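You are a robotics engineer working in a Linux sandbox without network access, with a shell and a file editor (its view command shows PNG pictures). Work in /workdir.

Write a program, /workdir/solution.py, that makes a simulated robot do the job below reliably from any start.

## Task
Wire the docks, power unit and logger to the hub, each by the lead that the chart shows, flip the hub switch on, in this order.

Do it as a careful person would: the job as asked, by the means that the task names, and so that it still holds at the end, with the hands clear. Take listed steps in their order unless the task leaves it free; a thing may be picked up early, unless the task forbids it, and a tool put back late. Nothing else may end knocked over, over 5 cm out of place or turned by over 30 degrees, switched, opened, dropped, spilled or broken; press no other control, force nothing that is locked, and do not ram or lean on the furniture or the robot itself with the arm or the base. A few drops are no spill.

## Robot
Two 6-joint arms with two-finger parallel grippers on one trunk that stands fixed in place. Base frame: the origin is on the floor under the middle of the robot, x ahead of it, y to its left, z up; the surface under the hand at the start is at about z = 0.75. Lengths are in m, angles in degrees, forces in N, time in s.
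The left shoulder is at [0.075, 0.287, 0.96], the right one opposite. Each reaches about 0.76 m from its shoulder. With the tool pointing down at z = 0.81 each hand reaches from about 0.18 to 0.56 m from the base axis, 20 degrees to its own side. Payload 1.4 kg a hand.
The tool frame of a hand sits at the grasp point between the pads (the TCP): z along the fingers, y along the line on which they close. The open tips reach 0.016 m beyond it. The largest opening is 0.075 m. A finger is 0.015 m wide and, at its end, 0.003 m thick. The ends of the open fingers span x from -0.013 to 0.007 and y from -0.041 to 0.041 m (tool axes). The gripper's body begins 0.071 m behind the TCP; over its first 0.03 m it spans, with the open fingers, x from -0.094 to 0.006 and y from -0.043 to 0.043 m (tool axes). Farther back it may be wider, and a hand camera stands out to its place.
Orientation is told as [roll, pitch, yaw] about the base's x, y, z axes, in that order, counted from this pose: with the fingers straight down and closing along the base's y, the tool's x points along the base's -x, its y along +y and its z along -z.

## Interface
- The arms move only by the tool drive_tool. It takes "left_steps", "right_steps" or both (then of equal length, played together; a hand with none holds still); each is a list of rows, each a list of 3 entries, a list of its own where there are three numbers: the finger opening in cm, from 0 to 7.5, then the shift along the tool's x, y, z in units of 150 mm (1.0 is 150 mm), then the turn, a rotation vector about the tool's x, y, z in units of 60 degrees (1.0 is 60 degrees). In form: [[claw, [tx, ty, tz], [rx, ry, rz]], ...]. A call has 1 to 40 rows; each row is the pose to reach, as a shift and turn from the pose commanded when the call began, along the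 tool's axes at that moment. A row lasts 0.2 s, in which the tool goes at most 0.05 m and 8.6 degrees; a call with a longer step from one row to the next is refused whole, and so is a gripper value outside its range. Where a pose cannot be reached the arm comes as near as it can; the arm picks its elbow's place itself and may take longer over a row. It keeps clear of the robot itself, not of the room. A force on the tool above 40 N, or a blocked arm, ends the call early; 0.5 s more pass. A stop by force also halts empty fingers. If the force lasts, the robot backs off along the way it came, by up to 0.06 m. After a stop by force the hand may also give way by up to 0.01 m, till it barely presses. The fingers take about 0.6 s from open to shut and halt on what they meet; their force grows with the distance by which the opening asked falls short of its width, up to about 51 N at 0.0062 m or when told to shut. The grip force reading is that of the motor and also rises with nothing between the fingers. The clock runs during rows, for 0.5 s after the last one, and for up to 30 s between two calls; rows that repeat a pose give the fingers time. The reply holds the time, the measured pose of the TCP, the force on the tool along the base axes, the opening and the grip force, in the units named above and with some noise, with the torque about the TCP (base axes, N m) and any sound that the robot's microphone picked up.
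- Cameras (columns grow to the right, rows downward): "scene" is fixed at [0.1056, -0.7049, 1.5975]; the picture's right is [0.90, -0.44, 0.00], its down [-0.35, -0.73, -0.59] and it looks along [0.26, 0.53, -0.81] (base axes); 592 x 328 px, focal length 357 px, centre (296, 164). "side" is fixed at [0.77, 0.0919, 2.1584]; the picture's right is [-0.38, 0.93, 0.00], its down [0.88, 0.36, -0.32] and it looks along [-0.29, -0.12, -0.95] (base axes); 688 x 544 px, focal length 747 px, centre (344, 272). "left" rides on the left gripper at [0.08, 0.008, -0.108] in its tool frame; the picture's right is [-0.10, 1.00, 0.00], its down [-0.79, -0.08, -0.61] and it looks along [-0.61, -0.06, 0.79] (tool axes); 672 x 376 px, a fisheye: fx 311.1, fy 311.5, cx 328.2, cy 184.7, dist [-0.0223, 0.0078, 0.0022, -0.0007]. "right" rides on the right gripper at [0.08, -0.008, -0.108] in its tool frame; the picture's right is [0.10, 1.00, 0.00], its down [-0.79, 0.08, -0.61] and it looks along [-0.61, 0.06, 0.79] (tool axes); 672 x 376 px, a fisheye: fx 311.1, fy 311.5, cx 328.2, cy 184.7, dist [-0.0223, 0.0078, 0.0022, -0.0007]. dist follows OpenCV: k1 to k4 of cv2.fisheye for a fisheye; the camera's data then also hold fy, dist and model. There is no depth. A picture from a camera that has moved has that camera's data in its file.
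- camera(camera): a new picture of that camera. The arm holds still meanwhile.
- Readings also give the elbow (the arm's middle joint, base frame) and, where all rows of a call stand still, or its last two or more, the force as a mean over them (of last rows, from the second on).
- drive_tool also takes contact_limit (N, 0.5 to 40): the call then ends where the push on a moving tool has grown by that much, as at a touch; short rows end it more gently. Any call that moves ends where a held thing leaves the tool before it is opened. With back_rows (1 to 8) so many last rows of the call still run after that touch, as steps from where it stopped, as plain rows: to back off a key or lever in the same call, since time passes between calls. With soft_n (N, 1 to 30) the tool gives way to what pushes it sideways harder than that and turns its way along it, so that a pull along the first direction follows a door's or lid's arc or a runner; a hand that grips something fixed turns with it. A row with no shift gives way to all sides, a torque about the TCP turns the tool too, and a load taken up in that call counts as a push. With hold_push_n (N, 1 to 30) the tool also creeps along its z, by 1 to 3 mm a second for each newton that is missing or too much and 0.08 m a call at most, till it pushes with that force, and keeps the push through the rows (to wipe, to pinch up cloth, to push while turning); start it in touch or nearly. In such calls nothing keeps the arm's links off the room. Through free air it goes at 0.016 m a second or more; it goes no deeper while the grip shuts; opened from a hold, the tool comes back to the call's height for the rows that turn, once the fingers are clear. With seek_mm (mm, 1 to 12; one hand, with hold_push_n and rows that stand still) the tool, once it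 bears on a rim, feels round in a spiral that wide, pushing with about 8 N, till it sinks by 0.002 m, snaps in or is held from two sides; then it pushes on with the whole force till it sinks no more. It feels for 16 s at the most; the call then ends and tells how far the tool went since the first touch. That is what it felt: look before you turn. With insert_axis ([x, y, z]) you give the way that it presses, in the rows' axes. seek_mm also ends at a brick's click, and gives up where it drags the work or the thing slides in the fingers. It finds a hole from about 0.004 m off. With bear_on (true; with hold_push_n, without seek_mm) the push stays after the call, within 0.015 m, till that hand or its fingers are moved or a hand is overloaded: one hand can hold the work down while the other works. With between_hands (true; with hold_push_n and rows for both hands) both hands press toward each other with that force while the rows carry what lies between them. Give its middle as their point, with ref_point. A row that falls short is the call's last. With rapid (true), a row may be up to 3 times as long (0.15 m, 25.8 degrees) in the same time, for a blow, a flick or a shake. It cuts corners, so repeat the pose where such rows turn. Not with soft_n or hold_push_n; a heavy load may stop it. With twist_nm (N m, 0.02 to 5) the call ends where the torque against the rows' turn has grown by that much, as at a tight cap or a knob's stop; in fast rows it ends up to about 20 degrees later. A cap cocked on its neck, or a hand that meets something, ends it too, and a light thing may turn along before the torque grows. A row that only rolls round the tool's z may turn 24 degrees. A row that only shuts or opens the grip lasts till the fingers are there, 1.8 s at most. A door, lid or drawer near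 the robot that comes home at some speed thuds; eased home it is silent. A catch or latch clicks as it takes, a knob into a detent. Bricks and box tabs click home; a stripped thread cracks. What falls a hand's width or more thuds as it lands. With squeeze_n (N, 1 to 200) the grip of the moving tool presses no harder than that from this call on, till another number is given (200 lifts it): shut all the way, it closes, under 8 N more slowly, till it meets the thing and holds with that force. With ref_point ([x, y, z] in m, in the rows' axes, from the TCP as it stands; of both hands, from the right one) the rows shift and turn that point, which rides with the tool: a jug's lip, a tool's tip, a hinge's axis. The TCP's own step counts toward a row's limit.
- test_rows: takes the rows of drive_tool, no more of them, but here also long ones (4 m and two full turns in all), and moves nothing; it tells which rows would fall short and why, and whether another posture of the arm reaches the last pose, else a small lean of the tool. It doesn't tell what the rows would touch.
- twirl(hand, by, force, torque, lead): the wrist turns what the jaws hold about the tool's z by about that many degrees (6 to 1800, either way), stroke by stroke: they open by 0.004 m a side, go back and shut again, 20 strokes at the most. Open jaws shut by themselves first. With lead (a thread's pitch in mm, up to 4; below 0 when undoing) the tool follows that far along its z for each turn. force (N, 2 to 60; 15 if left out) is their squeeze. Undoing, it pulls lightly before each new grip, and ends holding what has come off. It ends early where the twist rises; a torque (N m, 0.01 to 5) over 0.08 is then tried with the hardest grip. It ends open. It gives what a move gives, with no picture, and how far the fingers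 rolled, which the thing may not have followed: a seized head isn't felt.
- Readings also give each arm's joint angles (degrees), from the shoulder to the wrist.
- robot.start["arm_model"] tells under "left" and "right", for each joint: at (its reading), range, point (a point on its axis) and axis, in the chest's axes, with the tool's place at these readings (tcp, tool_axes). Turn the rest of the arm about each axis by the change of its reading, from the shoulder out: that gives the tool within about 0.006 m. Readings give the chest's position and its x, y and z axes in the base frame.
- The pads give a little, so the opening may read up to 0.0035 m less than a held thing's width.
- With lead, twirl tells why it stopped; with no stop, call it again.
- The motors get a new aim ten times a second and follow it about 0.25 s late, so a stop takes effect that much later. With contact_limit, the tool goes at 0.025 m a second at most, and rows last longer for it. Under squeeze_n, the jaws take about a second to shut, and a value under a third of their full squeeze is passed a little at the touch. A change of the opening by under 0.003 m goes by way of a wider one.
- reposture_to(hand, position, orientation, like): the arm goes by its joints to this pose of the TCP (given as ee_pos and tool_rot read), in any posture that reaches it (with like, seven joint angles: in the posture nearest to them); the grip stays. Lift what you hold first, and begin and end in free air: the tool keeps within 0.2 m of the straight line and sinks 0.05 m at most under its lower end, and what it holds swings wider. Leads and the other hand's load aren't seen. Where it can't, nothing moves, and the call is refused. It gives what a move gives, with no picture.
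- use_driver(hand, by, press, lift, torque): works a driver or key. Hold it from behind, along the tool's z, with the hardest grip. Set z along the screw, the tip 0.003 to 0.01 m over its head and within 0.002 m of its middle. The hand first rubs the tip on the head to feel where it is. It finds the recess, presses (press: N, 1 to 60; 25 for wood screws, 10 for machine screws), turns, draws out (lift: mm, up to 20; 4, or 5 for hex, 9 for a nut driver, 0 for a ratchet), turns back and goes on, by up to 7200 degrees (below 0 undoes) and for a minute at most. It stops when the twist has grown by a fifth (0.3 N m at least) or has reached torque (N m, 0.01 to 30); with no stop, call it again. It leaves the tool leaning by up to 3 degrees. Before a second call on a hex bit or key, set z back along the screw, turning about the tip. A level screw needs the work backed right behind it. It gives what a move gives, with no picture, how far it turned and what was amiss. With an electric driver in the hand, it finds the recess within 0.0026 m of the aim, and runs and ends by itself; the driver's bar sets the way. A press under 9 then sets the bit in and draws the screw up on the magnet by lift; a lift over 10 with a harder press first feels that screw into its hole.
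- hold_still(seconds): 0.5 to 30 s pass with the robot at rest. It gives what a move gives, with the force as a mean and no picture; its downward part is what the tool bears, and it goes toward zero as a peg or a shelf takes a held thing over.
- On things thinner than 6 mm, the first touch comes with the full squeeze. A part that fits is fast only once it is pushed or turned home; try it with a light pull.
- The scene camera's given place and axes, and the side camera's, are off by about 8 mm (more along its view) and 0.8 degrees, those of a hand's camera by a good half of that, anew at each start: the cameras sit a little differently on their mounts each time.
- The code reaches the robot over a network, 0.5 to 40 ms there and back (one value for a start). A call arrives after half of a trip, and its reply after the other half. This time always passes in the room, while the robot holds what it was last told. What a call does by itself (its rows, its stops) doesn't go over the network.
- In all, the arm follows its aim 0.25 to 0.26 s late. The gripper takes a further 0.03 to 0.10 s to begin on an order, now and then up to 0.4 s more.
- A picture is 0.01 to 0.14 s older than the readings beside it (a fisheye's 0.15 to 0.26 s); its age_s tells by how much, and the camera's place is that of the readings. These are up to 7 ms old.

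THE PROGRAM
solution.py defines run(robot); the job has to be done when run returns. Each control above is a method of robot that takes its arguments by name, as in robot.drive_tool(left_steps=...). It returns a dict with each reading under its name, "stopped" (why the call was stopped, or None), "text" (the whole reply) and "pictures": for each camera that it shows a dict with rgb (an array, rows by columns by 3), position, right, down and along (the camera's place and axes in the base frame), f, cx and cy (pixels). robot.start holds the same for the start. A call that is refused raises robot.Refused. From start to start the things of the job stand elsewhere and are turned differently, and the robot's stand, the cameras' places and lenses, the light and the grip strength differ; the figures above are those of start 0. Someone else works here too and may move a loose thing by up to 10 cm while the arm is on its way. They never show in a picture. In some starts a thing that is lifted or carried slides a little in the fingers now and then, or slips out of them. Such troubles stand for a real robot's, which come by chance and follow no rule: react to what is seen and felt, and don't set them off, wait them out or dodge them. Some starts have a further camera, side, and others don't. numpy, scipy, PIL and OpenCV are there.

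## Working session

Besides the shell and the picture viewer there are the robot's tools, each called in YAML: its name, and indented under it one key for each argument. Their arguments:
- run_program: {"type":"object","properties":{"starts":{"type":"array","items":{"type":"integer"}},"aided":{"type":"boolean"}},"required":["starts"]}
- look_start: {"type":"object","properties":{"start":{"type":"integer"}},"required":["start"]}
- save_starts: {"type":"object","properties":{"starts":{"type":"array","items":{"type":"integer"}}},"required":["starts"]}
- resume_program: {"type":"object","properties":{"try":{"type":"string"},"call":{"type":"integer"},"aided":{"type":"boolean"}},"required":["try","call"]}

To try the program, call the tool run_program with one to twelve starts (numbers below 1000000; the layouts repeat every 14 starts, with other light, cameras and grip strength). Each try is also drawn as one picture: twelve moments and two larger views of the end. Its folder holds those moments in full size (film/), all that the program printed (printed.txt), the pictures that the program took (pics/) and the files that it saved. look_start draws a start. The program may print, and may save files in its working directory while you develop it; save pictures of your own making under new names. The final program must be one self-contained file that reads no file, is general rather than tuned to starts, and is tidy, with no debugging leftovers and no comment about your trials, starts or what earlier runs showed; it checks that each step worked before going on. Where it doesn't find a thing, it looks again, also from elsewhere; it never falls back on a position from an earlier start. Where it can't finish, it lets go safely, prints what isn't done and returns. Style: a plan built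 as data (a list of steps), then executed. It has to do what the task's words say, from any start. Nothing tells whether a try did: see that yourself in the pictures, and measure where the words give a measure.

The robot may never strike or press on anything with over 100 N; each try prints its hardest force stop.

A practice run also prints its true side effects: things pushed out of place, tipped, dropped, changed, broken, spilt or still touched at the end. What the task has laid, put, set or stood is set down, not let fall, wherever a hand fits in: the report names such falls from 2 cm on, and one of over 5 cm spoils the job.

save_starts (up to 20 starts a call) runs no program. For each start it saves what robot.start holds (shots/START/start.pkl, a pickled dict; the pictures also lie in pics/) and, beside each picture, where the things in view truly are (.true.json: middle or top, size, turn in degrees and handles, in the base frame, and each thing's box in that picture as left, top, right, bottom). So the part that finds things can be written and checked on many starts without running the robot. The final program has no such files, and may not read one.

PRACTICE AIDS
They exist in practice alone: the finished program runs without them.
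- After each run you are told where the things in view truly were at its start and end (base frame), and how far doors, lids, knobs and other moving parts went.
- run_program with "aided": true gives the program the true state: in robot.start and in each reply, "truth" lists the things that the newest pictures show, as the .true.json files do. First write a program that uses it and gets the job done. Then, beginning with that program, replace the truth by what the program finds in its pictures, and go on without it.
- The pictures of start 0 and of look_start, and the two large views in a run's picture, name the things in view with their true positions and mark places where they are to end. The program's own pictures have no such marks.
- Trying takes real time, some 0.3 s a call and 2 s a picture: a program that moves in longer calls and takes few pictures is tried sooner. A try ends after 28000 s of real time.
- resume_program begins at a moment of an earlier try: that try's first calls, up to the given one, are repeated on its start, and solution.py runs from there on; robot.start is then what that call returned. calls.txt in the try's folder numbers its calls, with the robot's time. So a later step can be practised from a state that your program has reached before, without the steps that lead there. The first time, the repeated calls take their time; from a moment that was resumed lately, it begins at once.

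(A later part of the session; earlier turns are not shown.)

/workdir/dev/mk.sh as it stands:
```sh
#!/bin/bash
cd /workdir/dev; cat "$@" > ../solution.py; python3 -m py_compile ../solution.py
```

```bash
cd /workdir; wc -l src/*.py; cat src/mk.sh; cat src/e_arm.py
```

```text
   209 src/a_geom.py
   118 src/b_picture.py
   153 src/c_bench.py
   210 src/d_plug.py
    99 src/dbg.py
   515 src/e_arm.py
   331 src/f_plan.py
   750 src/g_job.py
  2385 total
#!/bin/bash
# mk.sh 'args of develop'
cd /workdir/src; (cat [a-z]_*.py dbg.py; echo "def run(robot):"; echo "    ${2:-pass}"; echo "    develop(robot,$1)") > ../solution.py; python3 -m py_compile ../solution.py
# ---------------------------------------------------------------- the arms

JOINT_LOW = np.array([-148, -88, 2, -88, 20, -118.0])
JOINT_HIGH = np.array([173, 118, 175, 88, 160, 118.0])
STIFFNESS = np.array([80, 80, 80, 11, 10, 10.0])
SHOULDER = {hand: np.array([0.06, 0.3 * SIDE[hand], 0.96]) for hand in HANDS}
UPPER_ARM, FOREARM, WRIST = 0.264, np.array([0.245, 0, 0.06]), 0.074
WRIST_TO_TCP = np.array([0.044, 0, 0.1663])
LINK_MASS = np.array([1.5, 1.0, 0.47, 0.4, 0.75])
LENS = np.array([0.08, 0, -0.108])
PAD = np.array([-0.002, 0, 0.008])
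GAZE = np.array([-0.37, 0, 0.93])
FINGERTIP = np.array([0.0056, 0.0016, 0.0124])
TRUNK = np.array([[-0.2, -0.41, 0.795, 0.147, 0.41, 0.845], [-0.04, -0.04, 0, 0.04, 0.04, 2],
                  [0, 0.26, 0.8, 0.1, 0.34, 1], [0, -0.34, 0.8, 0.1, -0.26, 1]])
LEDGE = TRUNK[:1] + [0, 0, 0, 0.04, 0, 0.025]  # what the trunk may hide from a camera
OPEN = 0.075
MOST_ROWS = 21  # keeps the turn within one call under half a circle
FENCE = 0.56  # the arms keep this near to the hub on either side
ENOUGH_SIGHTINGS = 7  # of the devices, before a hand's calibration is trusted
NOWHERE = np.array([[9, 9, -9.0]])


def chain(hand, q):
    """The joints' points and axes, and the tool's pose, at the joint angles q."""
    s, q = SIDE[hand], np.moveaxis(q, -1, 0)
    frame, points, axes = Pose(np.broadcast_to(SHOULDER[hand], q.shape[1:] + (3,))), [], []
    for axis, angle, link in ((-s * Z, q[0], 0.02 * X), (Y, q[1], UPPER_ARM * Z), (Y, q[2] - 90, FOREARM),
                              (Y, q[3], WRIST * X), (s * Z, q[4] - 90, 0 * X), (-s * X, q[5], 0 * X)):
        points.append(frame.p)
        axes.append(frame.R @ axis)
        turn = frame.R @ about(axis, angle)
        frame = Pose(frame.p + turn @ link, turn)
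    turn = frame.R @ np.column_stack([-Z, Y, X])
    return np.stack(points, -2), np.stack(axes, -2), Pose(frame.p + turn @ WRIST_TO_TCP, turn)


def joints_for(hand, tool):
    """The joint angles for a tool pose, and the length by which the arm could reach farther."""
    s = SIDE[hand]
    x, y, z = np.moveaxis(tool @ -WRIST_TO_TCP - SHOULDER[hand], -1, 0)
    heading = np.arctan2(y, x)
    R = spin(-heading[..., None] * Z) @ tool.R
    swing, pitch = np.arcsin(np.clip(R[..., 1, 2], -1, 1)), np.arctan2(-R[..., 2, 2], R[..., 0, 2])
    out, up = np.hypot(x, y) - 0.02 - WRIST * np.cos(pitch), z + WRIST * np.sin(pitch)
    a, b, span = UPPER_ARM, norm(FOREARM), np.hypot(out, up)
    elbow = np.arccos(np.clip((span ** 2 - a * a - b * b) / (2 * a * b), -1, 1))
    upper = np.arctan2(up, out) + np.arctan2(b * np.sin(elbow), a + b * np.cos(elbow))
    fore = upper - elbow - np.arctan2(FOREARM[2], FOREARM[0])
    rolled = spin(-swing[..., None] * Z) @ spin(-pitch[..., None] * Y) @ R
    roll = np.arctan2(rolled[..., 1, 0], -rolled[..., 2, 0])
    q = np.stack([-s * heading, np.pi / 2 - upper, upper - fore, pitch + fore, np.pi / 2 + s * swing, -s * roll], -1)
    return np.degrees(q), a + b - span


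def wrist_turn(hand, q):
    """The tool's rotation at the joint angles q. The sign of its quaternion tells a whole turn from none."""
    s, q = SIDE[hand], q.T
    return (Rotation.from_euler("ZY", np.stack([-s * q[0], q[1:4].sum(0) - 90], -1), degrees=True)
            * Rotation.from_euler("ZXY", np.stack([s * (q[4] - 90), -s * q[5], 0 * q[5] + 90], -1), degrees=True))


def gravity_torques(points, axes, tool):
    centres = np.stack([points[..., 1:3, :].mean(-2), points[..., 2:4, :].mean(-2), points[..., 4, :],
                        points[..., 4, :], tool @ [-0.04, 0, -0.11]], -2)
    moments = np.cross(centres[..., None, :, :] - points[..., None, :], -9.81 * Z) * LINK_MASS[:, None]
    return (np.triu(np.ones((6, 5)), -1) * dot(moments, axes[..., None, :])).sum(-1)


class Calibration:
    """Where a hand truly is on the bench, learned from what its camera sees of the devices.

    The terms: the camera's shift and turn on its mount, each joint's offset, each joint's sag
    for a newton metre, and the shift and turn of the arm's foot.
    """

    SPREAD = np.array([0.004, 0.004, 0.007] + [0.007] * 3 + [0.03] * 6 + [1e-6, 0.001, 0.002, 0.006, 0.006, 1e-6]
                      + [0.07, 0.07, 0.004] + [0.003, 0.003, 0.015])
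    SLACK = np.diag([0.0004 ** 2] * 3 + [0.0015 ** 2] * 3)

    def __init__(self, hand, mount):
        self.hand, self.mount = hand, mount
        self.terms = np.zeros(len(self.SPREAD))
        self.covariance = np.diag(self.SPREAD ** 2)
        self.sightings, self.tips = [], (np.zeros((0, len(self.terms))), np.zeros(0))

    def foot(self):
        """The base frame as this arm has it, on the bench."""
        root, turn = SHOULDER[self.hand], spin(self.terms[21:])
        return Pose(root - turn @ root + self.terms[18:21] - WORK_AREA, turn)

    def lens(self):
        """The camera's pose in the tool's frame."""
        return self.mount @ Pose(self.terms[:3], spin(self.terms[3:6]))

    def misreading(self, q):
        return np.degrees(self.terms[6:12] + self.terms[12:18] * gravity_torques(*chain(self.hand, q)))

    def tool(self, q):
        """The true pose at the joint readings q."""
        return self.foot() @ chain(self.hand, q + self.misreading(q))[2]

    def joints(self, tool):
        """The joint readings at a true pose."""
        q = joints_for(self.hand, self.foot().inv() @ tool)[0]
        return q - self.misreading(q)

    def room(self, tool):
        """Degrees left to the nearest limit of a joint, or of the reach."""
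        q, spare = joints_for(self.hand, self.foot().inv() @ tool)
        q = q - np.degrees(self.terms[6:12])
        return np.minimum(np.minimum(q - JOINT_LOW, JOINT_HIGH - q).min(-1), 700 * spare)

    def camera(self, q):
        """The camera's true pose, and how it changes with the terms."""
        points, axes, tool = chain(self.hand, q)
        torques = gravity_torques(points, axes, tool)[..., None, :]
        camera, foot = self.tool(q) @ self.lens(), self.foot()
        points, axes = foot @ points, axes @ foot.R.T
        levers = camera.p[..., None, :] - points
        slope = np.zeros(q.shape + self.terms.shape)
        slope[..., :3, :3] = slope[..., 3:, 3:6] = camera.R
        slope[..., 6:12] = np.concatenate([np.cross(axes, levers), axes], -1).swapaxes(-1, -2)
        slope[..., 12:18] = slope[..., 6:12] * torques
        slope[..., 18:] = np.eye(6)
        slope[..., :3, 21:] = np.cross(np.eye(3), levers[..., :1, :]).swapaxes(-1, -2)
        return camera, slope

    def learn(self, q, camera, information):
        doubt = np.linalg.inv(0.5 * information + np.eye(6)) + self.SLACK
        self.sightings.append((q, camera, np.linalg.inv(doubt)))
        self.solve()

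    def learn_tips(self, pictures, gap):
        """Ties the camera to the fingertips, which stay dark in all its pictures while the rest changes."""
        light, picture = np.exp(np.max([picture.log.mean(-1) for picture in pictures], 0)), pictures[0]
        tips = (FINGERTIP + gap / 2 * Y) * [[1, 1, 1], [1, -1, 1]]
        expected, found = picture.project(tips, self.lens()), []
        for x, y in np.rint(expected).astype(int) - 14:
            patch = cv2.resize(light[y:y + 29, x:x + 29], None, fx=4, fy=4, interpolation=cv2.INTER_CUBIC)
            dark = patch < (np.percentile(patch, 5) + np.percentile(patch[:40], 30)) / 2
            labels = cv2.connectedComponents(dark.astype(np.uint8))[1]
            rows, columns = np.nonzero(labels == np.bincount(labels[dark]).argmax())
            found.append(np.array([columns[rows < rows.min() + 8].mean(), rows.min()]) / 4 + [x, y] - 0.375)
        miss = (found - expected).ravel()
        note('tips', miss.round(1))  #D
        if np.abs(miss).max() < 10 and np.abs(miss[:2] - miss[2:]).max() < 4:
            moved = (self.lens() @ Pose().nudged(1e-5 * np.eye(6))).inv() @ tips
            slope = np.zeros((4, len(self.terms)))
            slope[:, :6] = (picture.project(moved, Pose()) - expected).reshape(6, 4).T / 1e-5
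            self.tips = slope / 0.8, (miss + slope @ self.terms) / 0.8
            self.solve()

    def solve(self):
        tip_slope, tip_places = self.tips
        prior = np.diag(self.SPREAD ** -2.0) + tip_slope.T @ tip_slope
        postures, cameras, weights = zip(*self.sightings)
        postures, cameras, weights = np.array(postures), Pose.join(cameras), np.array(weights)
        for _ in range(3):
            model, slope = self.camera(postures)
            miss = model.minus(cameras)
            surprise = np.einsum("ni,nij,nj->n", miss, weights, miss) * (len(postures) > 3)
            weighted = slope.swapaxes(1, 2) @ weights / (1 + surprise / 30)[:, None, None]
            self.covariance = np.linalg.inv((weighted @ slope).sum(0) + prior)
            pull = np.einsum("nij,nj->i", weighted, miss) + prior @ self.terms - tip_places @ tip_slope
            self.terms = self.terms - self.covariance @ pull


class Hand:
    """A hand's shape in its tool frame at one opening: fingers, body, motor and camera."""

    END = ((0.007, 0.016, 0.003), (-0.007, 0.016, 0.003), (-0.013, 0.013, 0.003))
    SEEN_END = ((0.002, 0.0155, 0.002), (-0.006, 0.0155, 0.002))
    KINK = ((0.006, -0.01, 0.006), (-0.028, -0.01, 0.005))
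    ROOT = ((0.007, -0.058, 0.028), (-0.07, -0.058, 0.02))

    def __init__(self, gap):
        def fingers(profile, spacing):
            return [Solid([[x, s * (gap / 2 + y), z] for x, z, thick in profile for y in (0, thick)], spacing)
                    for s in (1, -1)]

        camera = np.vstack([box_corners(LENS - [0.008, 0.018, 0.026], LENS + [0.02, 0.018, 0.006]),
                            box_corners((-0.012, -0.004, -0.124), (-0.01, 0.004, -0.114))])
        rest = fingers(self.KINK + self.ROOT, 0.025) + [
            Solid(box_corners((-0.097, -0.046, -0.1), (0.008, 0.046, -0.058)), 0.035),
            Solid(box_corners((-0.075, -0.032, -0.2), (-0.012, 0.032, -0.1)), 0.05), Solid(camera, 0.04)]
        self.solids = fingers(self.END + self.KINK, 0.007) + rest
        self.seen = fingers(self.SEEN_END + self.KINK, 0.01) + rest
        self.points = np.concatenate([solid.points for solid in self.solids])
        self.sides = np.repeat([1, -1, 1, -1, 0, 0, 0], [len(solid.points) for solid in self.solids])[:, None]
        self.balls = np.array([[x, s * y, z, radius] for s in (1, -1) for x, y, z, radius in (
            (-0.004, gap / 2 + 0.002, 0.004, 0.013), (-0.015, gap / 2 + 0.004, -0.022, 0.021),
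            (-0.028, gap / 2 + 0.008, -0.048, 0.028), (-0.018, 0.022, -0.08, 0.033), (-0.072, 0.022, -0.08, 0.033))]
            + [[-0.044, 0, -0.125, 0.04], [-0.044, 0, -0.17, 0.042], [0.03, 0, -0.12, 0.02], [0.085, 0, -0.117, 0.028]])

    def distance(self, points):
        return np.min([solid.distance(points) for solid in self.solids], 0)


@lru_cache(None)
def hand_of_millimetres(gap):
    return Hand(gap / 1000)


def hand_shape(gap):
    return hand_of_millimetres(round(1000 * gap))


class Arm:
    """One arm. Poses are true ones on the bench; aim is the commanded pose as the robot reads it."""

    WRIST_BALLS = [11, 14, 15, 16, 17, 18, 19]
    HOOKS = [0, 5, 13]  # the balls of the fingertips and the camera
    BULKY = ~np.isin(np.arange(22), [0, 1, 2, 5, 6, 7])  # all balls but those of the fingers

    def __init__(self, rig, hand):
        self.rig, self.hand = rig, hand
        self.aim, self.opening = self.read, min(self.gap, OPEN)
        self.load, self.sag, self.resting, self.failures = None, np.zeros(6), False, []
        self.model = Calibration(hand, self.read.inv() @ Picture(rig.robot.start["pictures"][hand]).given)

    def reading(self, name):
        return self.rig.readings[f"{self.hand}_{name}"]

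    @property
    def read(self):
        turn = Rotation.from_euler("xyz", self.reading("tool_rot"), degrees=True).as_matrix()
        return Pose(self.reading("ee_pos"), turn @ DOWN)

    @property
    def gap(self):
        return self.reading("finger_gap")

    @property
    def q(self):
        return joints_for(self.hand, self.read)[0]

    @property
    def aim_q(self):
        return joints_for(self.hand, self.aim)[0]

    @property
    def pose(self):
        return self.model.tool(self.q)

    @property
    def other(self):
        return self.rig.arms[OTHER[self.hand]]

    def winding(self, plugs, grips):
        """360 where the arm, with these grips, has turned a plug once more than its pose tells; else 0."""
        wrist = wrist_turn(self.hand, self.model.joints(plugs @ grips))
        return 360 * (dot(wrist.as_quat(), (plugs.rotation() * grips.rotation()).as_quat()) < 0)

    def twist(self):
        """The twist of the lead in hand, but for a constant."""
        plug = self.pose @ self.load.pose
        return self.load.twists(plug) + self.winding(plug, self.load.pose.inv())

    def rows(self, reads):
        steps = self.aim.inv() @ reads
        return {self.hand + "_steps": [[100 * self.opening, list(p / 0.15), list(turn / 60)]
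                                       for p, turn in zip(steps.p, np.degrees(rotvec(steps.R)))]}

    def drive(self, postures, step=0.04, pressing=False):
        """Goes through these joint postures, each in one row or more; returns what the robot said."""
        rows, last = [], self.aim_q
        for q in np.clip(postures, np.minimum(JOINT_LOW, last), np.maximum(JOINT_HIGH, last)):
            path = chain(self.hand, np.linspace(last, q, 9))[2]
            change = path[1:].minus(path[:-1])
            count = int(8 * max(norm(change[:, :3]).max() / step, np.degrees(norm(change[:, 3:]).max()) / 8)) + 1
            rows += list(np.linspace(last, q, count + 1)[1:])
            last = q
        said, self.resting = "", self.resting and not rows
        for first in range(0, len(rows), MOST_ROWS):
            reads = chain(self.hand, np.array(rows[first:first + MOST_ROWS]))[2]
            short = re.search(r"\(row (\d+): ([^;]*)", self.rig.call("test_rows", **self.rows(reads))["text"])
            if short:
                if "other arm" not in short[2]:
                    self.failures += [(rows[first + int(short[1]) - 1], 12)] * 2
                raise Obstructed(f"the {self.hand} arm cannot go there: {short[2]}")
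            before, pops = self.load and self.twist(), self.rig.pops
            sunk = self.load and self.load.sunk(self.pose @ self.load.pose)
            start, reply = self.pose.p, self.rig.call("drive_tool", **self.rows(reads))
            said += reply["text"]
            self.aim = self.read if reply["stopped"] else reads[-1]
            if sunk:
                self.rig.pops = max(self.rig.pops - 1, pops)  # one pop is that of the plug in hand
            if self.rig.pops > pops:
                self.rig.popped_at = min(start, self.pose.p, key=lambda point: -self.rig.thicket(point)) * [1, 1, 0.3]
            if self.load:
                self.load.twist = wrapped(self.load.twist + self.twist() - before, 720)
                self.load.follow(self.pose @ self.load.pose)
            if reply["stopped"] and not (pressing and "blocked" in reply["stopped"]):
                raise Trouble(reply["stopped"])
        return said

    def grip(self, opening, rows=2, **squeeze):
        self.opening = opening
        if self.rig.call("drive_tool", **self.rows(Pose.join([self.aim] * rows)), **squeeze)["stopped"]:
            self.aim = self.read
        return self.gap

    def balls(self, q):
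        """Balls that cover the hand and the arm: their middles and radii."""
        joints, axes, tool = chain(self.hand, q + np.degrees(self.model.terms[6:12]))
        hand, motor = hand_shape(max(self.opening, 0.012)).balls, joints[..., 4, :] + 0.055 * SIDE[self.hand] * axes[..., 4, :]
        links = [motor] + [joints[..., a, :] + share * (joints[..., a + 1, :] - joints[..., a, :])
                           for a, share in ((3, 0), (2, 0.75), (2, 0.5), (2, 0.25), (2, 0), (1, 0.5), (1, 0))]
        middles = np.concatenate([tool @ hand[:, :3], np.stack(links, -2)], -2)
        return self.model.foot() @ middles, np.concatenate([hand[:, 3], np.full(len(links), 0.045)])

    def crowding(self, q, lead=NOWHERE):
        """A cost for nearing the trunk, the fence, the standing leads, a loose lead, and postures that failed."""
        middles, radii = self.balls(q)
        trunk = (box_distance(self.model.foot().inv() @ middles, TRUNK) - radii)[..., :-3].min(-1)
        fence = (np.abs(middles[..., 1]) + radii)[..., :-3].max(-1) - FENCE
        cost = np.minimum(np.maximum(0.032 - trunk, 0) / 0.01, 3) ** 2 + (np.maximum(fence, 0) / 0.01) ** 2
        for points, margin, weight in ((self.rig.cords, 0.01, 50), (lead, 0.015, 150)):
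            cost = cost + weight * np.maximum(margin + radii - ball_distance(middles, points, 0), 0).max(-1)
        cost = cost + 6 * self.rig.thicket(middles[..., self.HOOKS, :]).max(-1)
        return cost + sum(3 * np.exp(-dot(q - failed, q - failed) / width ** 2) for failed, width in self.failures)

    def risk(self, q, alone=False, lead=NOWHERE):
        """A cost for nearing anything; over 10 is a touch."""
        return self.nearness(q, alone) + self.crowding(q, lead)

    def nearness(self, q, alone=False):
        """The part of the risk that comes from the table, the devices and the other arm."""
        middles, radii = self.balls(q)
        gaps = np.minimum(middles[..., 2], box_distance(middles, self.rig.boxes))
        if not alone:
            others, sizes = self.other.balls(self.other.q)
            gaps = np.minimum(gaps, ball_distance(middles, others, sizes + 0.01 * self.BULKY) - 0.01 * self.BULKY)
        return 10 * (np.maximum(0.03 - (gaps - radii).min(-1), 0) / 0.03) ** 3

    def way_out(self):
        """Postures that draw the empty fingers back along their own line, out of any loop of a lead, as far as there is room."""
        backs = np.linspace(0, 0.16, 9)
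        lifts = np.repeat([0, 0.4, 1], 5)[:, None]
        leans = np.tile([0 * X, X, -X, Y, -Y], (3, 1))[:, None]
        ways = self.model.tool(self.aim_q).backed(backs).shifted((lifts * np.maximum(backs - 0.04, 0))[..., None] * Z)
        ways = ways @ Pose(R=spin(3.5 * backs[:, None] * leans))
        q = self.model.joints(ways)
        near, crowd = self.nearness(q), self.crowding(q)
        free = (self.model.room(ways) > 1) & (near < max(near[0, 0], 3) + 0.5) & (crowd < crowd[0, 0] + 3)
        caught = 0.6 * self.rig.thicket(ways.p) + np.maximum(0.11 - ball_distance(ways.p, self.rig.lead, 0), 0)
        costs = np.where(np.cumprod(free | (backs == 0), 1), caught + 0.01 * backs + 0.015 * (lifts + norm(leans)), np.inf)
        way, end = np.unravel_index(costs.argmin(), costs.shape)
        note(self.hand, 'way out', way, end, mm(caught[way, [0, end]]))  #D
        return q[way, 1:end + 1]

    def back_off(self):
        with suppress(Obstructed):
            self.drive(self.way_out(), 0.025)

    def travel(self, tool):
        """Goes to a pose through free air, by the best of many ways."""
        goal, count = self.model.joints(tool), 120
        if not self.load:
            self.back_off()
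        for scatter in (1, 1.5, 2):
            start = self.aim_q
            shares = (RANDOM.uniform(0, 0.5, (count, 2)) + [0, 0.5])[..., None]
            detour = RANDOM.normal([-0.015, 0, 0.06], 0.05, (count, 1, 3)) + RANDOM.normal(0, 0.025, (count, 2, 3))
            vias = self.model.tool(start + shares * (goal - start))
            vias = vias.shifted(detour * np.linspace(0, 1.5 * scatter, count)[:, None, None])
            ways = np.concatenate([np.tile(start, (count, 1, 1)), self.model.joints(vias), np.tile(goal, (count, 1, 1))], 1)
            path = np.linspace(ways[:, :-1], ways[:, 1:], 7, axis=2).reshape(count, -1, 6)
            near, tools = self.nearness(path), self.model.tool(path)
            if self.load:
                near = near + self.load.strain(tools @ self.load.pose)
            risks = near + self.crowding(path, NOWHERE if self.load else self.rig.lead)
            lengths = norm(np.diff(tools.p, axis=1)) + 0.002 * np.abs(np.diff(path, axis=1)).max(-1)
            costs = (lengths * (3 + 10 * risks[:, 1:])).sum(1) + risks.max(1)
            costs[(self.model.room(vias).min(1) < 1) | (near.max(1) > max(10, near[0, [0, -1]].max() + 1))] = np.inf
            best = costs.argmin()
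            note(self.hand, 'travel', mm(tool.p), best, round(costs[best], 1), risks[best, [0, -1]].round(1), round(risks[best].max(), 1))  #D
            if np.isfinite(costs[best]):
                with suppress(Obstructed):
                    self.drive([*ways[best, 1:], *self.shaken(goal)[3:]], 0.03 if self.load else 0.04)
                    self.sag = np.zeros(6)
                    return
        self.failures.append((goal, 20))
        raise Trouble(f"the {self.hand} arm has no free way")

    def viewpoint(self, target, distance, liking, alone):
        """The cost and pose of the best free place to see the target from; liking judges lines of sight."""
        count = 2500
        turns = tool_axes(RANDOM.uniform(-150, 150, count), RANDOM.uniform(-40, 70, count))
        farther, aside = RANDOM.uniform(0, 0.8, count) ** 2, RANDOM.normal(0, 0.12, count)
        gaze = unit(GAZE + aside[:, None] * Y) * distance * (1 + farther[:, None])
        tools = Pose(target - (turns @ (LENS + gaze)[..., None])[..., 0], turns)
        keep = self.model.room(tools) > 4
        if not keep.any():
            return np.inf, None
        tools, other = tools[keep], self.other.pose.inv()
        q, sights = self.model.joints(tools), unit(target - tools @ LENS)
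        targets, base = np.tile(target, (len(q), 1)), self.model.foot().inv()
        blocked = hidden(targets, tools @ LENS, self.rig.boxes) | hidden(base @ targets, base @ (tools @ LENS), LEDGE)
        for solid in () if alone else hand_shape(self.other.gap).seen:
            blocked |= solid.hit(other @ target, -sights @ other.R.T) < distance
        costs = (self.risk(q, alone, self.rig.lead) + 5 * blocked + 0.005 * np.abs(q - self.aim_q).max(-1) - liking(sights)
                 + 3 * (farther + aside ** 2)[keep] + 0.3 * np.abs(tools.x[:, 1]))
        return costs.min(), tools[costs.argmin()]

    @staticmethod
    def shaken(q, shake=1.0):
        """Postures that die away round q, so that the joints' friction lets them come to rest there."""
        return [q + shake * size * np.array([1, 1, 1, 2, 2, 2]) for size in (0.5, -0.4, 0.3, -0.2, 0.1, 0)]

    def line(self, end, spacing=0.015):
        start = self.model.tool(self.aim_q)
        change = end.minus(start)
        shares = np.linspace(0, 1, int(norm(change[:3]) / spacing) + 2)[1:, None]
        return list(self.model.joints(start.nudged(shares * change)))

    def slide(self, tool, step=0.02):
        """Goes straight to a pose."""
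        return self.drive(self.line(tool, step), 1.1 * step)

    def settle(self, tool, within=0.001, shake=1.0, point=PAD, tries=4):
        """Brings a point of the tool to rest as at this pose, making up for the joints' sag and friction."""
        goal, errors = self.model.joints(tool), []
        for k in range(tries):
            q = goal + self.sag
            self.drive(self.line(self.model.tool(q)) + self.shaken(q, shake), 0.02)
            errors.append(mm(self.pose @ point - tool @ point))  #D
            if norm(self.pose @ point - tool @ point) < within:
                break
            self.sag = np.clip(self.sag + 0.7 * (goal - self.q), -2.5, 2.5)
        note(self.hand, 'settle', *errors, self.sag.round(2))  #D

    def pressing(self, tool, point, force):
        """The postures to command so that a point of the tool presses with this force."""
        q = self.model.joints(tool)
        points, axes, _ = chain(self.hand, q)
        foot = self.model.foot()
        levers = (tool @ point)[..., None, :] - foot @ points
        return q + np.degrees(np.cross(axes @ foot.R.T, levers) @ force / STIFFNESS)

    def rest(self):
        """Goes out of the way, up in front of its shoulder. If the other hand bars that, it goes first."""
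        def go(arm):
            if not arm.resting:
                arm.travel(arm.model.foot() @ Pose([0.29, 0.33 * SIDE[arm.hand], 1.0], tool_axes(0, 5)))
            arm.resting = True

        try:
            go(self)
        except Trouble:
            if self.other.load:
                raise
            go(self.other)
            go(self)

    def look(self):
        """A picture from the hand's camera, placed on the bench as well as the devices allow."""
        picture = Picture(self.rig.call("camera", camera=self.hand)["pictures"][self.hand])
        q = joints_for(self.hand, picture.given @ self.model.mount.inv())[0]
        guess, slope = self.model.camera(q)
        picture.pose = guess
        for solid in hand_shape(self.gap).seen[:5]:
            picture.cover(solid, self.model.tool(q), ["black"], 0.001)
        for solid in hand_shape(self.other.gap).seen:
            picture.cover(solid, self.other.pose, ["black"], 0.001)
        picture.cover(box_solid(*LEDGE[0]), self.model.foot(), PAINT)
        stage = np.digitize(len(self.model.sightings), [1, ENOUGH_SIGHTINGS])
        doubt = slope @ self.model.covariance @ slope.T + (4 if stage == 2 else 40) * self.model.SLACK
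        starts = guess.nudged(RANDOM.multivariate_normal(np.zeros(6), doubt, 30) * (np.arange(30) > 0)[:, None])
        if stage == 0:
            match_bench(picture, doubt)
            starts = Pose().nudged(RANDOM.normal(size=(60, 6)) * ([0.002] * 3 + [0.025] * 2 + [0.005])) @ picture.pose
        fits = []
        for picture.pose in starts[:2] if stage == 2 else starts:
            fits.append((*fit_camera(picture, guess, doubt, [10, 7, 5, 4, 3, 2, 2][stage:]), picture.pose))
        agree, share, information, picture.pose = max(fits, key=lambda fit: fit[0])
        picture.quality = agree, round(share, 2)  #D
        picture.guess = guess  #D
        if agree >= (60, 45, 25)[stage] and share > (0.72, 0.57, 0.5)[stage]:
            pull = np.linalg.solve(doubt, picture.pose.minus(guess))
            alone = picture.pose.nudged(np.linalg.solve(information + np.linalg.inv(20 * doubt), pull))
            self.model.learn(q, alone, information)
        else:
            picture.pose = guess
        picture.tool = picture.pose @ self.model.lens().inv()
        for box, colours in zip(self.rig.boxes, self.rig.paints):
            picture.cover(box_solid(*box), Pose(), colours, 0.001)
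        return picture


class Rig:
    """The robot with its newest readings, and what is in its way: boxes, standing leads and the loose lead."""

    def __init__(self, robot):
        self.robot, self.readings = robot, dict(robot.start)
        self.arms = {hand: Arm(self, hand) for hand in HANDS}
        self.boxes, self.paints, self.cords, self.lead = FIXTURES, FIXTURE_PAINT, NOWHERE, NOWHERE
        self.spans = NOWHERE[None, [0, 0]] * [[1], [-1]]  # both ends of each standing lead
        self.pops, self.popped_at = 0, np.zeros(3)  # how many plugs were heard to come out, and where the hand was then

    def thicket(self, points):
        """How deep these points are in the space that the standing leads could reach."""
        return np.maximum(CORD + 0.01 - norm(points[..., None, None, :] - self.spans).sum(-1).min(-1), 0)

    def call(self, name, **arguments):
        try:
            reply = getattr(self.robot, name)(**arguments)
        except self.robot.Refused as refusal:
            raise Trouble(f"{name} was refused: {refusal}")
        self.readings.update(reply)
        self.pops += sum(sounds.count("pop") for sounds in re.findall("heard:.*", reply["text"]))
        return reply
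```

```bash
cd /workdir; cat src/f_plan.py
```

```text
# ---------------------------------------------------------------- choosing grips
# A plug lies flat but goes in upright, and a hand cannot lean that far at the table. So it is
# mostly passed from hand to hand: one holds the front of its body, the other the rear.
# A grip is the tool's pose in the plug's frame.

SLANTS = np.repeat([35, 45, 58, 72, 90, 108, 123, -52, -70, -90, -115], 4)
TURNS = about(Z, np.tile([0, 90, 180, 270], len(SLANTS) // 4)) @ about(Y, -SLANTS)
STATIONS = np.arange(-0.031, 0.004, 0.002)
CENTRE = len(STATIONS) // 2
PAD_OUTLINE = ConvexHull([corner[:2] for corner in Hand.END + Hand.KINK]).equations
STAND_OFF = 0.06
PLAY = 0.013
SNUG = 0.004
HANDOVER_COST = 2.0
ROUND_PICK_COST = 4.0  # a round plug tends to turn in a grip that was taken on the table
TAUT = 0.26
SURVEY = np.array([[-0.16, y, 0] for y in (0, 0.2, -0.2, 0.36, -0.36)] + [[0.03, y, 0] for y in (0, 0.25, -0.25)])


def grip_gap(plug, grips):
    return np.where(np.abs(grips.y[..., 0]) > 0.75, *plug.size)


def contact(plug, grips):
    """Points on the two sides that face the pads, in the tool's frame, and which of them the pads cover."""
    across, along = np.meshgrid(np.linspace(-0.42, 0.42, 6), np.linspace(-BODY + 0.0005, -0.0005, 25))
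    sides = [np.stack([s + 0 * across, across], -1) for s in (0.5, -0.5)]
    wide, thin = (np.concatenate([np.dstack([side[..., ::order] * plug.size, along]).reshape(-1, 3) for side in sides])
                  for order in (1, -1))
    points = grips.inv() @ np.where((np.abs(grips.y[..., 0]) > 0.75)[..., None, None], wide, thin)
    return points, (points[..., ::2] @ PAD_OUTLINE[:, :2].T + PAD_OUTLINE[:, 2]).max(-1) < 0


def weakness(plug, grips):
    """A cost for the pads covering little of the plug, and for bending its lead."""
    covered = contact(plug, grips)[1]
    share = covered.reshape(covered.shape[:-1] + (2, -1)).mean(-1).min(-1)
    area = share * BODY * np.sqrt(0.009 * (plug.size.sum() - grip_gap(plug, grips)))
    slant = degrees_between(grips.z, Z)
    return np.where(area > 35e-6, (70e-6 / (area + 1e-9)) ** 2 + (np.maximum(60 - slant, 0) / 30) ** 2, np.inf)


def hand_points(tools, gaps):
    shape = hand_shape(0)
    return tools @ (shape.points + shape.sides * Y * np.asarray(gaps)[..., None, None] / 2)


def above_table(tools, openings):
    """The tool poses, lifted as far as needed to keep the fingers out of the table."""
    tips = tools @ (np.array([[x, s, z] for x, z, _ in Hand.END + Hand.KINK for s in (0.5, -0.5)])
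                    * np.stack(np.broadcast_arrays(1, np.asarray(openings) + 0.004, 1), -1)[..., None, :])
    return tools.shifted(np.maximum(-tips[..., 2].min(-1), 0)[..., None] * Z)


def clearance(tools, gaps, boxes):
    """The hand's distance from the table and the devices, less what its turn may be off by."""
    points, lever = hand_points(tools, gaps), norm(hand_shape(0).points - PAD)
    above = np.where(lever > 0.04, points[..., 2], 1)
    return (np.minimum(above, box_distance(points, boxes[boxes[:, 5] > 0.01])) - 0.04 * lever).min(-1)


def hands_apart(plug, one, two):
    """The least distance between two hands on one plug, while either comes or goes; two holds many grips."""
    least = np.inf
    for still, moving in ((one, two), (two, one)):
        shut, other = (float(np.ravel(grip_gap(plug, grip))[0]) - 0.001 for grip in (still, moving))
        for gap, back in ((other, 0), (other + PLAY, 0), (other + PLAY, 0.015), (other + PLAY, 0.04)):
            between = still.inv() @ moving.backed(back)
            for place, a, b in ((between, shut, gap), (between.inv(), gap, shut)):
                points = (place @ hand_shape(b).points).astype(np.float32)
                least = np.minimum(least, (hand_shape(a).distance(points) - 0.05 * norm(points - PAD)).min(-1))
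    return least


def squeeze(apart):
    return np.where(apart > 0.0005, (np.maximum(0.004 - apart, 0) / 0.002) ** 2, np.inf)


def cramp(room):
    return np.where(room > 3, (8 / np.maximum(room, 3)) ** 2, np.inf)


class Load:
    """A plug to be put into one of these sockets.

    spot is where it is thought to be on the bench, and pose where it is in the hand that holds it.
    far is the other end of its lead, which is either fast in a socket or trails over the table.
    twist is how far the lead has been twisted since the plug was picked up, and moves how often it was moved since.
    doubt is how unsure pose is, and suspect says that the other hand did not find the plug there.
    strikes are places at which the plug was sought in vain. A lead that was handled no longer lies straight.
    """

    def __init__(self, rig, colour, plug, sockets):
        self.rig, self.colour, self.plug, self.sockets, self.socket = rig, colour, plug, sockets, sockets[0]
        self.spot, self.pose, self.far, self.fast = SURVEY[0], None, None, False
        self.twist, self.moves, self.doubt, self.suspect = 0.0, 0, 2, False
        self.strikes, self.handled = NOWHERE, False

    @property
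    def seats(self):
        """The plug's poses in the socket."""
        return Pose(SOCKETS[self.socket], about(Z, np.arange(0, 360, 15 if self.plug.round else 180)) @ DOWN)

    def strike(self, spot, times):
        self.strikes = np.vstack([self.strikes] + [spot] * times)

    def may_lie_at(self, spots):
        near = not self.fast or norm(spots - self.far) < CORD + 0.01
        return (near & (np.abs(spots[..., 0] + 0.06) < 0.27) & (np.abs(spots[..., 1]) < FENCE)
                & (box_distance(spots, self.rig.boxes[self.rig.boxes[:, 5] > 0.01]) > 0.002)
                & ((norm(spots[..., None, :2] - self.strikes[:, :2]) < 0.015).sum(-1) < 3))

    def sunk(self, pose):
        """Whether the plug's tip is down in the socket at this pose."""
        return norm(pose @ self.plug.tip - SOCKETS[self.socket] + 0.012 * Z) < 0.011

    def follow(self, pose):
        """Notes where the plug is now, and the likely course of its lead."""
        rear, self.spot = pose @ CORD_END, pose.p * [1, 1, 0]
        if not self.fast:
            away = (-pose.z if self.far is None else self.far - rear) * [1, 1, 0]
            self.far = rear * [1, 1, 0] + unit(away) * min(norm(away), np.sqrt(max(TAUT ** 2 - rear[2] ** 2, 1e-4)))
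        self.rig.lead = slack_lead(rear, -pose.z, self.far, Z if self.fast else unit((rear - self.far) * [1, 1, 0]))[3:]

    def strain(self, poses):
        """A cost for the plug nearing anything, and for its lead getting taut or being dragged."""
        middles = poses @ MIDDLE
        near = 0.04 - np.minimum(middles[..., 2], box_distance(middles, self.rig.boxes))
        span = norm(poses @ (CORD_END - 0.025 * Z) - self.far - 0.025 * Z) + 0.05
        pull = np.maximum(span - CORD + 0.04, 0)
        return 10 * (np.maximum(near, 0) / 0.025) ** 3 + (10 * (pull / 0.04) ** 2 if self.fast else 4 * pull)

    def twists(self, poses):
        """The lead's twist with the plug at these poses, but for a constant and for whole turns of the arm."""
        along = unit((poses.p - self.far) * [1, 1, 0])
        untwisted = shortest_turn(along, poses.z) * shortest_turn(Z, along)
        rest = (untwisted.inv() * poses.rotation()).as_quat()
        return np.degrees(2 * np.arctan2(rest[..., 2], rest[..., 3]))

    def kink(self, twist):
        """A cost for twist, which makes the lead throw loops."""
        return np.minimum((twist / 120) ** 4, 15) * (1 if self.fast else 0.25)


class Planner:
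    """Finds the cheapest chain of grips from where a plug is to its socket.

    The grips stand in a table with a row for each turn and a column for each station along the plug.
    places are poses of the plug in free air, at which it may pass from hand to hand.
    """

    def __init__(self, rig):
        self.rig, self.blocks = rig, {}
        self.places = Pose(RANDOM.uniform([-0.2, -0.15, 0.09], [-0.05, 0.22, 0.22], (5000, 3)),
                           Rotation.random(5000, random_state=RANDOM).as_matrix())
        self.grips = Pose(STATIONS[:, None] * Z - (TURNS @ PAD)[:, None], TURNS[:, None])
        self.reach = {hand: [self.reach_with(arm, grip) for grip in self.grips[:, CENTRE]] for hand, arm in rig.arms.items()}

    def reach_with(self, arm, grip):
        """For each of the places: the cost of holding the plug there with this grip, and the arm's winding."""
        return self.hold_cost(arm, self.places @ grip), arm.winding(self.places, grip)

    @staticmethod
    def hold_cost(arm, tools):
        """The cost of a hand being at these poses, and of backing away from them."""
        cost = cramp(np.minimum(arm.model.room(tools), arm.model.room(tools.backed(STAND_OFF))))
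        fine = np.isfinite(cost)
        for back in (0, STAND_OFF) if fine.any() else ():
            cost[fine] += 0.5 * arm.risk(arm.model.joints(tools[fine].backed(back)), alone=True)
        return cost

    def picks(self, arm, load, pose, pictures):
        """Ways to pick the plug up: cost, row and column of the grip, tool pose, the plug's width and the play."""
        plug, count = load.plug, 12000
        rows, columns = RANDOM.choice(np.flatnonzero(np.abs(SLANTS) > 50), count), RANDOM.integers(len(STATIONS), size=count)
        level = Pose.from_axes(pose.p, np.cross(Z, pose.z) * np.sign(np.cross(Z, pose.z) @ pose.x + 1e-9), pose.z)
        roll = np.degrees(np.arctan2(level.x @ pose.y, level.x @ pose.x))
        rough = RANDOM.random((2, count)) < 0.4
        rolls = wrapped(roll, 90) * (1 if plug.round else RANDOM.random(count) ** 0.3)
        slips = rough[0] * RANDOM.normal(0, 14, count)
        skews = rough[1] * RANDOM.normal(0, 25, count)
        tools = pose.turned(about(Z, skews) @ about(pose.z, rolls + slips), MIDDLE) @ self.grips[rows, columns]
        slants = np.degrees(np.arctan2(tools.x @ pose.z, tools.z @ pose.z))
        costs = ((slips / 40 if plug.round else (rolls + slips) / 16) ** 2 + (skews / 18) ** 2
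                 + ((slants - SLANTS[rows]) / 5) ** 2 + cramp(arm.model.room(tools)))
        keep = np.flatnonzero(np.isfinite(costs) & (tools.z[:, 2] < -0.4) & (np.abs(tools.y[:, 2]) < 0.6))[:2500]
        if not len(keep):
            return None
        rows, columns, costs, tools = rows[keep], columns[keep], costs[keep], tools[keep]
        points, covered = contact(plug, pose.inv() @ tools)
        widths, plays = 2 * (np.abs(points[..., 1]) * covered).max(1), RANDOM.choice([0.007, 0.01, 0.015], len(keep))
        coming = above_table(tools, widths + plays)
        costs = (costs + (0.015 - plays) / 0.008 + weakness(plug, pose.inv() @ above_table(tools, widths + SNUG))
                 + self.hold_cost_near(arm, coming, widths + plays, self.rig.lead))
        landing = np.array([[x, s, 0.013] for x in (-0.012, -0.003, 0.006) for s in (-0.5, -0.38, 0.38, 0.5)])
        spots = coming @ (landing * np.stack([1 + 0 * plays, widths + plays + 0.005, 1 + 0 * plays], -1)[:, None])
        others = [[picture.sample(picture.project(spots), picture.likeness(colour)) for picture in pictures]
                  for colour in DOCK_Y if colour != load.colour]
        return costs + np.min(others, 1).max(0).sum(-1), rows, columns, tools, widths, plays

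    def hold_cost_near(self, arm, tools, gaps, lead=NOWHERE):
        """As hold_cost, for a hand that works close to the table or the devices."""
        cost = cramp(np.minimum(arm.model.room(tools), arm.model.room(tools.backed(STAND_OFF))))
        fine = np.isfinite(cost)
        if fine.any():
            tools, gaps = tools[fine], np.broadcast_to(gaps, cost.shape)[fine]
            room = np.minimum(clearance(tools, gaps, self.rig.boxes), clearance(tools.backed(0.02), gaps, self.rig.boxes))
            cost[fine] += (np.where(room > -0.001, (np.maximum(0.005 - room, 0) / 0.003) ** 2, np.inf)
                           + arm.crowding(arm.model.joints(tools), lead)
                           + 0.3 * arm.risk(arm.model.joints(tools.backed(STAND_OFF)), True, lead))
        return cost

    def seating(self, arm, plug, seat, grips):
        """For each grip, the cost of pressing the plug home at this seat."""
        slants = np.degrees(np.arctan2(grips.x[..., 2], grips.z[..., 2]))
        costs, usable = np.full(slants.shape, np.inf), (slants > 20) & (slants < 71)
        if usable.any():
            tools = seat @ grips[usable]
            give = np.abs(arm.pressing(tools, PAD, -14 * Z) - arm.model.joints(tools)).max(-1)
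            costs[usable] = (self.hold_cost_near(arm, tools, grip_gap(plug, grips[usable]) + 0.009)
                             + cramp(arm.model.room(tools.shifted(0.04 * Z)))
                             + (np.maximum(give - 6, 0) / (1.8 if plug is USB_B else 2.5)) ** 2)
        return costs

    def block(self, plug, grips, one, two):
        """The cost of nearness between the hands, for all stations of two rows of grips."""
        key = plug.name, one, two
        if key not in self.blocks or len(TURNS) in key:
            count = len(STATIONS)
            shifts = np.arange(1 - count, count)
            apart, far = np.zeros(len(shifts)), np.abs(shifts) > 3
            apart[far] = hands_apart(plug, grips[one, 0], grips[two, 0].shifted(0.002 * shifts[far, None] * Z))
            self.blocks[key] = squeeze(apart)[np.arange(count) - np.arange(count)[:, None] + count - 1]
        return self.blocks[key]

    def meeting(self, giver, load, grips, rough, detour):
        """The best pose of the plug for passing it between these two grips, and its cost."""
        twists = RANDOM.normal(size=(8, 30, 6)) * ([0.02] * 3 + [0.15] * 3)
        places = Pose.join([self.places[np.argsort(rough)[:30]].nudged(twists * np.linspace(0, 1, 8)[:, None, None])])
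        costs, balls = detour(places), []
        for arm, grip in zip((giver, giver.other), grips):
            costs = costs + self.hold_cost(arm, places @ grip)
            balls.append([arm.balls(arm.model.joints(places @ grip.backed(back))) for back in (0, STAND_OFF)])
        for one, two in ((0, 0), (0, 1), (1, 0)):
            for (middles, radii), others in ((balls[0][one], balls[1][two]), (balls[1][two], balls[0][one])):
                gap = (ball_distance(middles[:, Arm.WRIST_BALLS], *others) - radii[Arm.WRIST_BALLS]).min(-1)
                costs = costs + 3 * (np.maximum(0.035 - gap, 0) / 0.03) ** 3
        return costs.min(), places[costs.argmin()]

    def plan(self, load, pose, holder=None, pictures=()):
        """The next move for a plug at this pose, lying or held, or None: a dict with the arm and what it needs.

        The table of grips gets a row for the present grip. Then all its rows are listed a second time,
        for the same grips with one more whole turn in the lead.
        """
        plug, arms, size = load.plug, self.rig.arms, len(TURNS) + 1
        held = load.pose.inv() if holder else self.grips[0, CENTRE]
        extra = held.shifted((STATIONS - STATIONS[CENTRE])[:, None] * Z)
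        grips = Pose(np.concatenate([self.grips.p, extra.p[None]]), np.concatenate([self.grips.R, extra.R[None]]))
        weak = weakness(plug, grips)
        weak[-1] = np.where((np.arange(len(STATIONS)) == CENTRE) & bool(holder), min(weak[-1, CENTRE], 4), np.inf)
        weak = np.vstack([weak, weak])
        offset = load.twist - load.twists(pose) - (holder.winding(pose, held) if holder else 0)

        def twists(poses, winding):
            twist = np.abs(wrapped(offset + load.twists(poses) + winding, 720))
            return np.concatenate([twist, 360 - twist])

        def detour(places):
            turns = places.angle_to(pose) + np.min([places.angle_to(seat) for seat in load.seats], 0)
            return (load.strain(places) + 0.5 * load.kink(wrapped(offset + load.twists(places))) + (turns / 200) ** 2
                    + 4 * norm(places.p - pose.p) + 2 * norm(places.p - load.seats.p[0]))

        starts, reach, seatings = {}, {}, {}
        for hand, arm in arms.items():
            costs, windings = np.swapaxes(self.reach[hand] + [self.reach_with(arm, held)], 0, 1)
            reach[hand] = np.where(twists(self.places, windings) < 180, np.vstack([costs, costs]), np.inf)
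            seatings[hand] = weak + [np.tile(self.seating(arm, plug, seat, grips), (2, 1))
                                     + load.kink(twists(seat, arm.winding(seat, grips[:, CENTRE])))[:, None] for seat in load.seats]
            if arm is holder:
                starts[hand] = weak[-1, [CENTRE]], [size - 1], [CENTRE]
            elif not holder and (picks := self.picks(arm, load, pose, pictures)):
                costs, rows, columns, tools = picks[:4]
                taken = tools @ grips[rows, columns].inv()
                wound = twists(taken, arm.winding(taken, grips[rows, columns]))[:len(rows)] > 180
                starts[hand] = costs, rows + size * wound, *picks[2:]
        detours = detour(self.places)
        meets = {"left": np.array([(row + detours + reach["right"]).min(1) for row in reach["left"]])}
        meets["right"] = meets["left"].T
        covered = contact(plug, grips)[1].reshape(size, len(STATIONS), 2, 25, 6).any((2, 4))
        ahead = covered.argmax(-1)[:, :, None, None] > 24 - covered[..., ::-1].argmax(-1)
        ahead[-1] = True
        near = np.tile(np.where(ahead | ahead.transpose(2, 3, 0, 1), np.float32(0), np.float32(np.inf)), (2, 1, 2, 1))
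        blocked, met = set(), {}
        for _ in range(400):
            to_go = [{hand: seatings[hand].min(0) for hand in HANDS}]
            for _ in range(2):
                to_go.append({hand: ((near + (to_go[-1][OTHER[hand]] + weak).astype(np.float32)).min(3)
                                     + meets[hand][:, None]).min(2) + HANDOVER_COST for hand in HANDS})
            totals = {(passes, hand): start[0] + to_go[passes][hand][start[1], start[2]]
                      + ROUND_PICK_COST * (plug.round and not holder and not passes)
                      for passes in range(3) for hand, start in starts.items()}
            if not totals or min(total.min() for total in totals.values()) > 40:
                break
            passes, first = min(totals, key=lambda key: totals[key].min())
            choice, known, chain = totals[passes, first].argmin(), len(blocked) + len(met), []
            hand, row, column = first, starts[first][1][choice], starts[first][2][choice]
            for left in range(passes - 1, -1, -1):
                onward = to_go[left][OTHER[hand]] + weak + meets[hand][row][:, None]
                next_row, next_column = np.unravel_index((near[row, column] + onward).argmin(), weak.shape)
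                one, two, key = row % size, next_row % size, (row, next_row)[::SIDE[hand]]
                if (one, two) not in blocked:
                    blocked |= {(one, two), (two, one)}
                    block = self.block(plug, grips, one, two)
                    near[one::size, :, two::size], near[two::size, :, one::size] = block[:, None], block.T[:, None]
                elif key not in met:
                    meets["left"][key], met[key] = self.meeting(
                        arms[hand], load, (grips[one, column], grips[two, next_column]),
                        detours + reach[hand][row] + reach[OTHER[hand]][next_row], detour)
                chain.append({"place": met.get(key), "grips": grips[two], "station": next_column, "onward": onward[next_row]})
                chain[-1]['say'] = (hand, (np.r_[SLANTS, 0][one], one % 4, mm(STATIONS[column])), (np.r_[SLANTS, 0][two], two % 4, mm(STATIONS[next_column])), near[row, column][next_row, next_column].round(1), meets[hand][row, next_row].round(1), weak[next_row, next_column].round(1))  #D
                hand, row, column = OTHER[hand], next_row, next_column
            if len(blocked) + len(met) == known:
                move = {"arm": arms[first], "passes": chain, "seat": load.seats[seatings[hand][:, row, column].argmin()]}
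                move.update(zip(("tool", "width", "play"), (values[choice] for values in starts[first][3:])))
                note('plan', first, passes, round(totals[passes, first].min(), 1), 'start', round(starts[first][0][choice], 1), 'seat', round(seatings[hand][:, row, column].min(), 1), 'twist', round(load.twist), round(twists(move["seat"], arms[hand].winding(move["seat"], grips[:, CENTRE]))[row]), len(blocked) // 2, len(met), *[str(c['say']) for c in chain])  #D
                return move
        note('no plan', len(blocked) // 2, len(met), {k: round(v.min(), 1) for k, v in totals.items()})  #D
        return None
```

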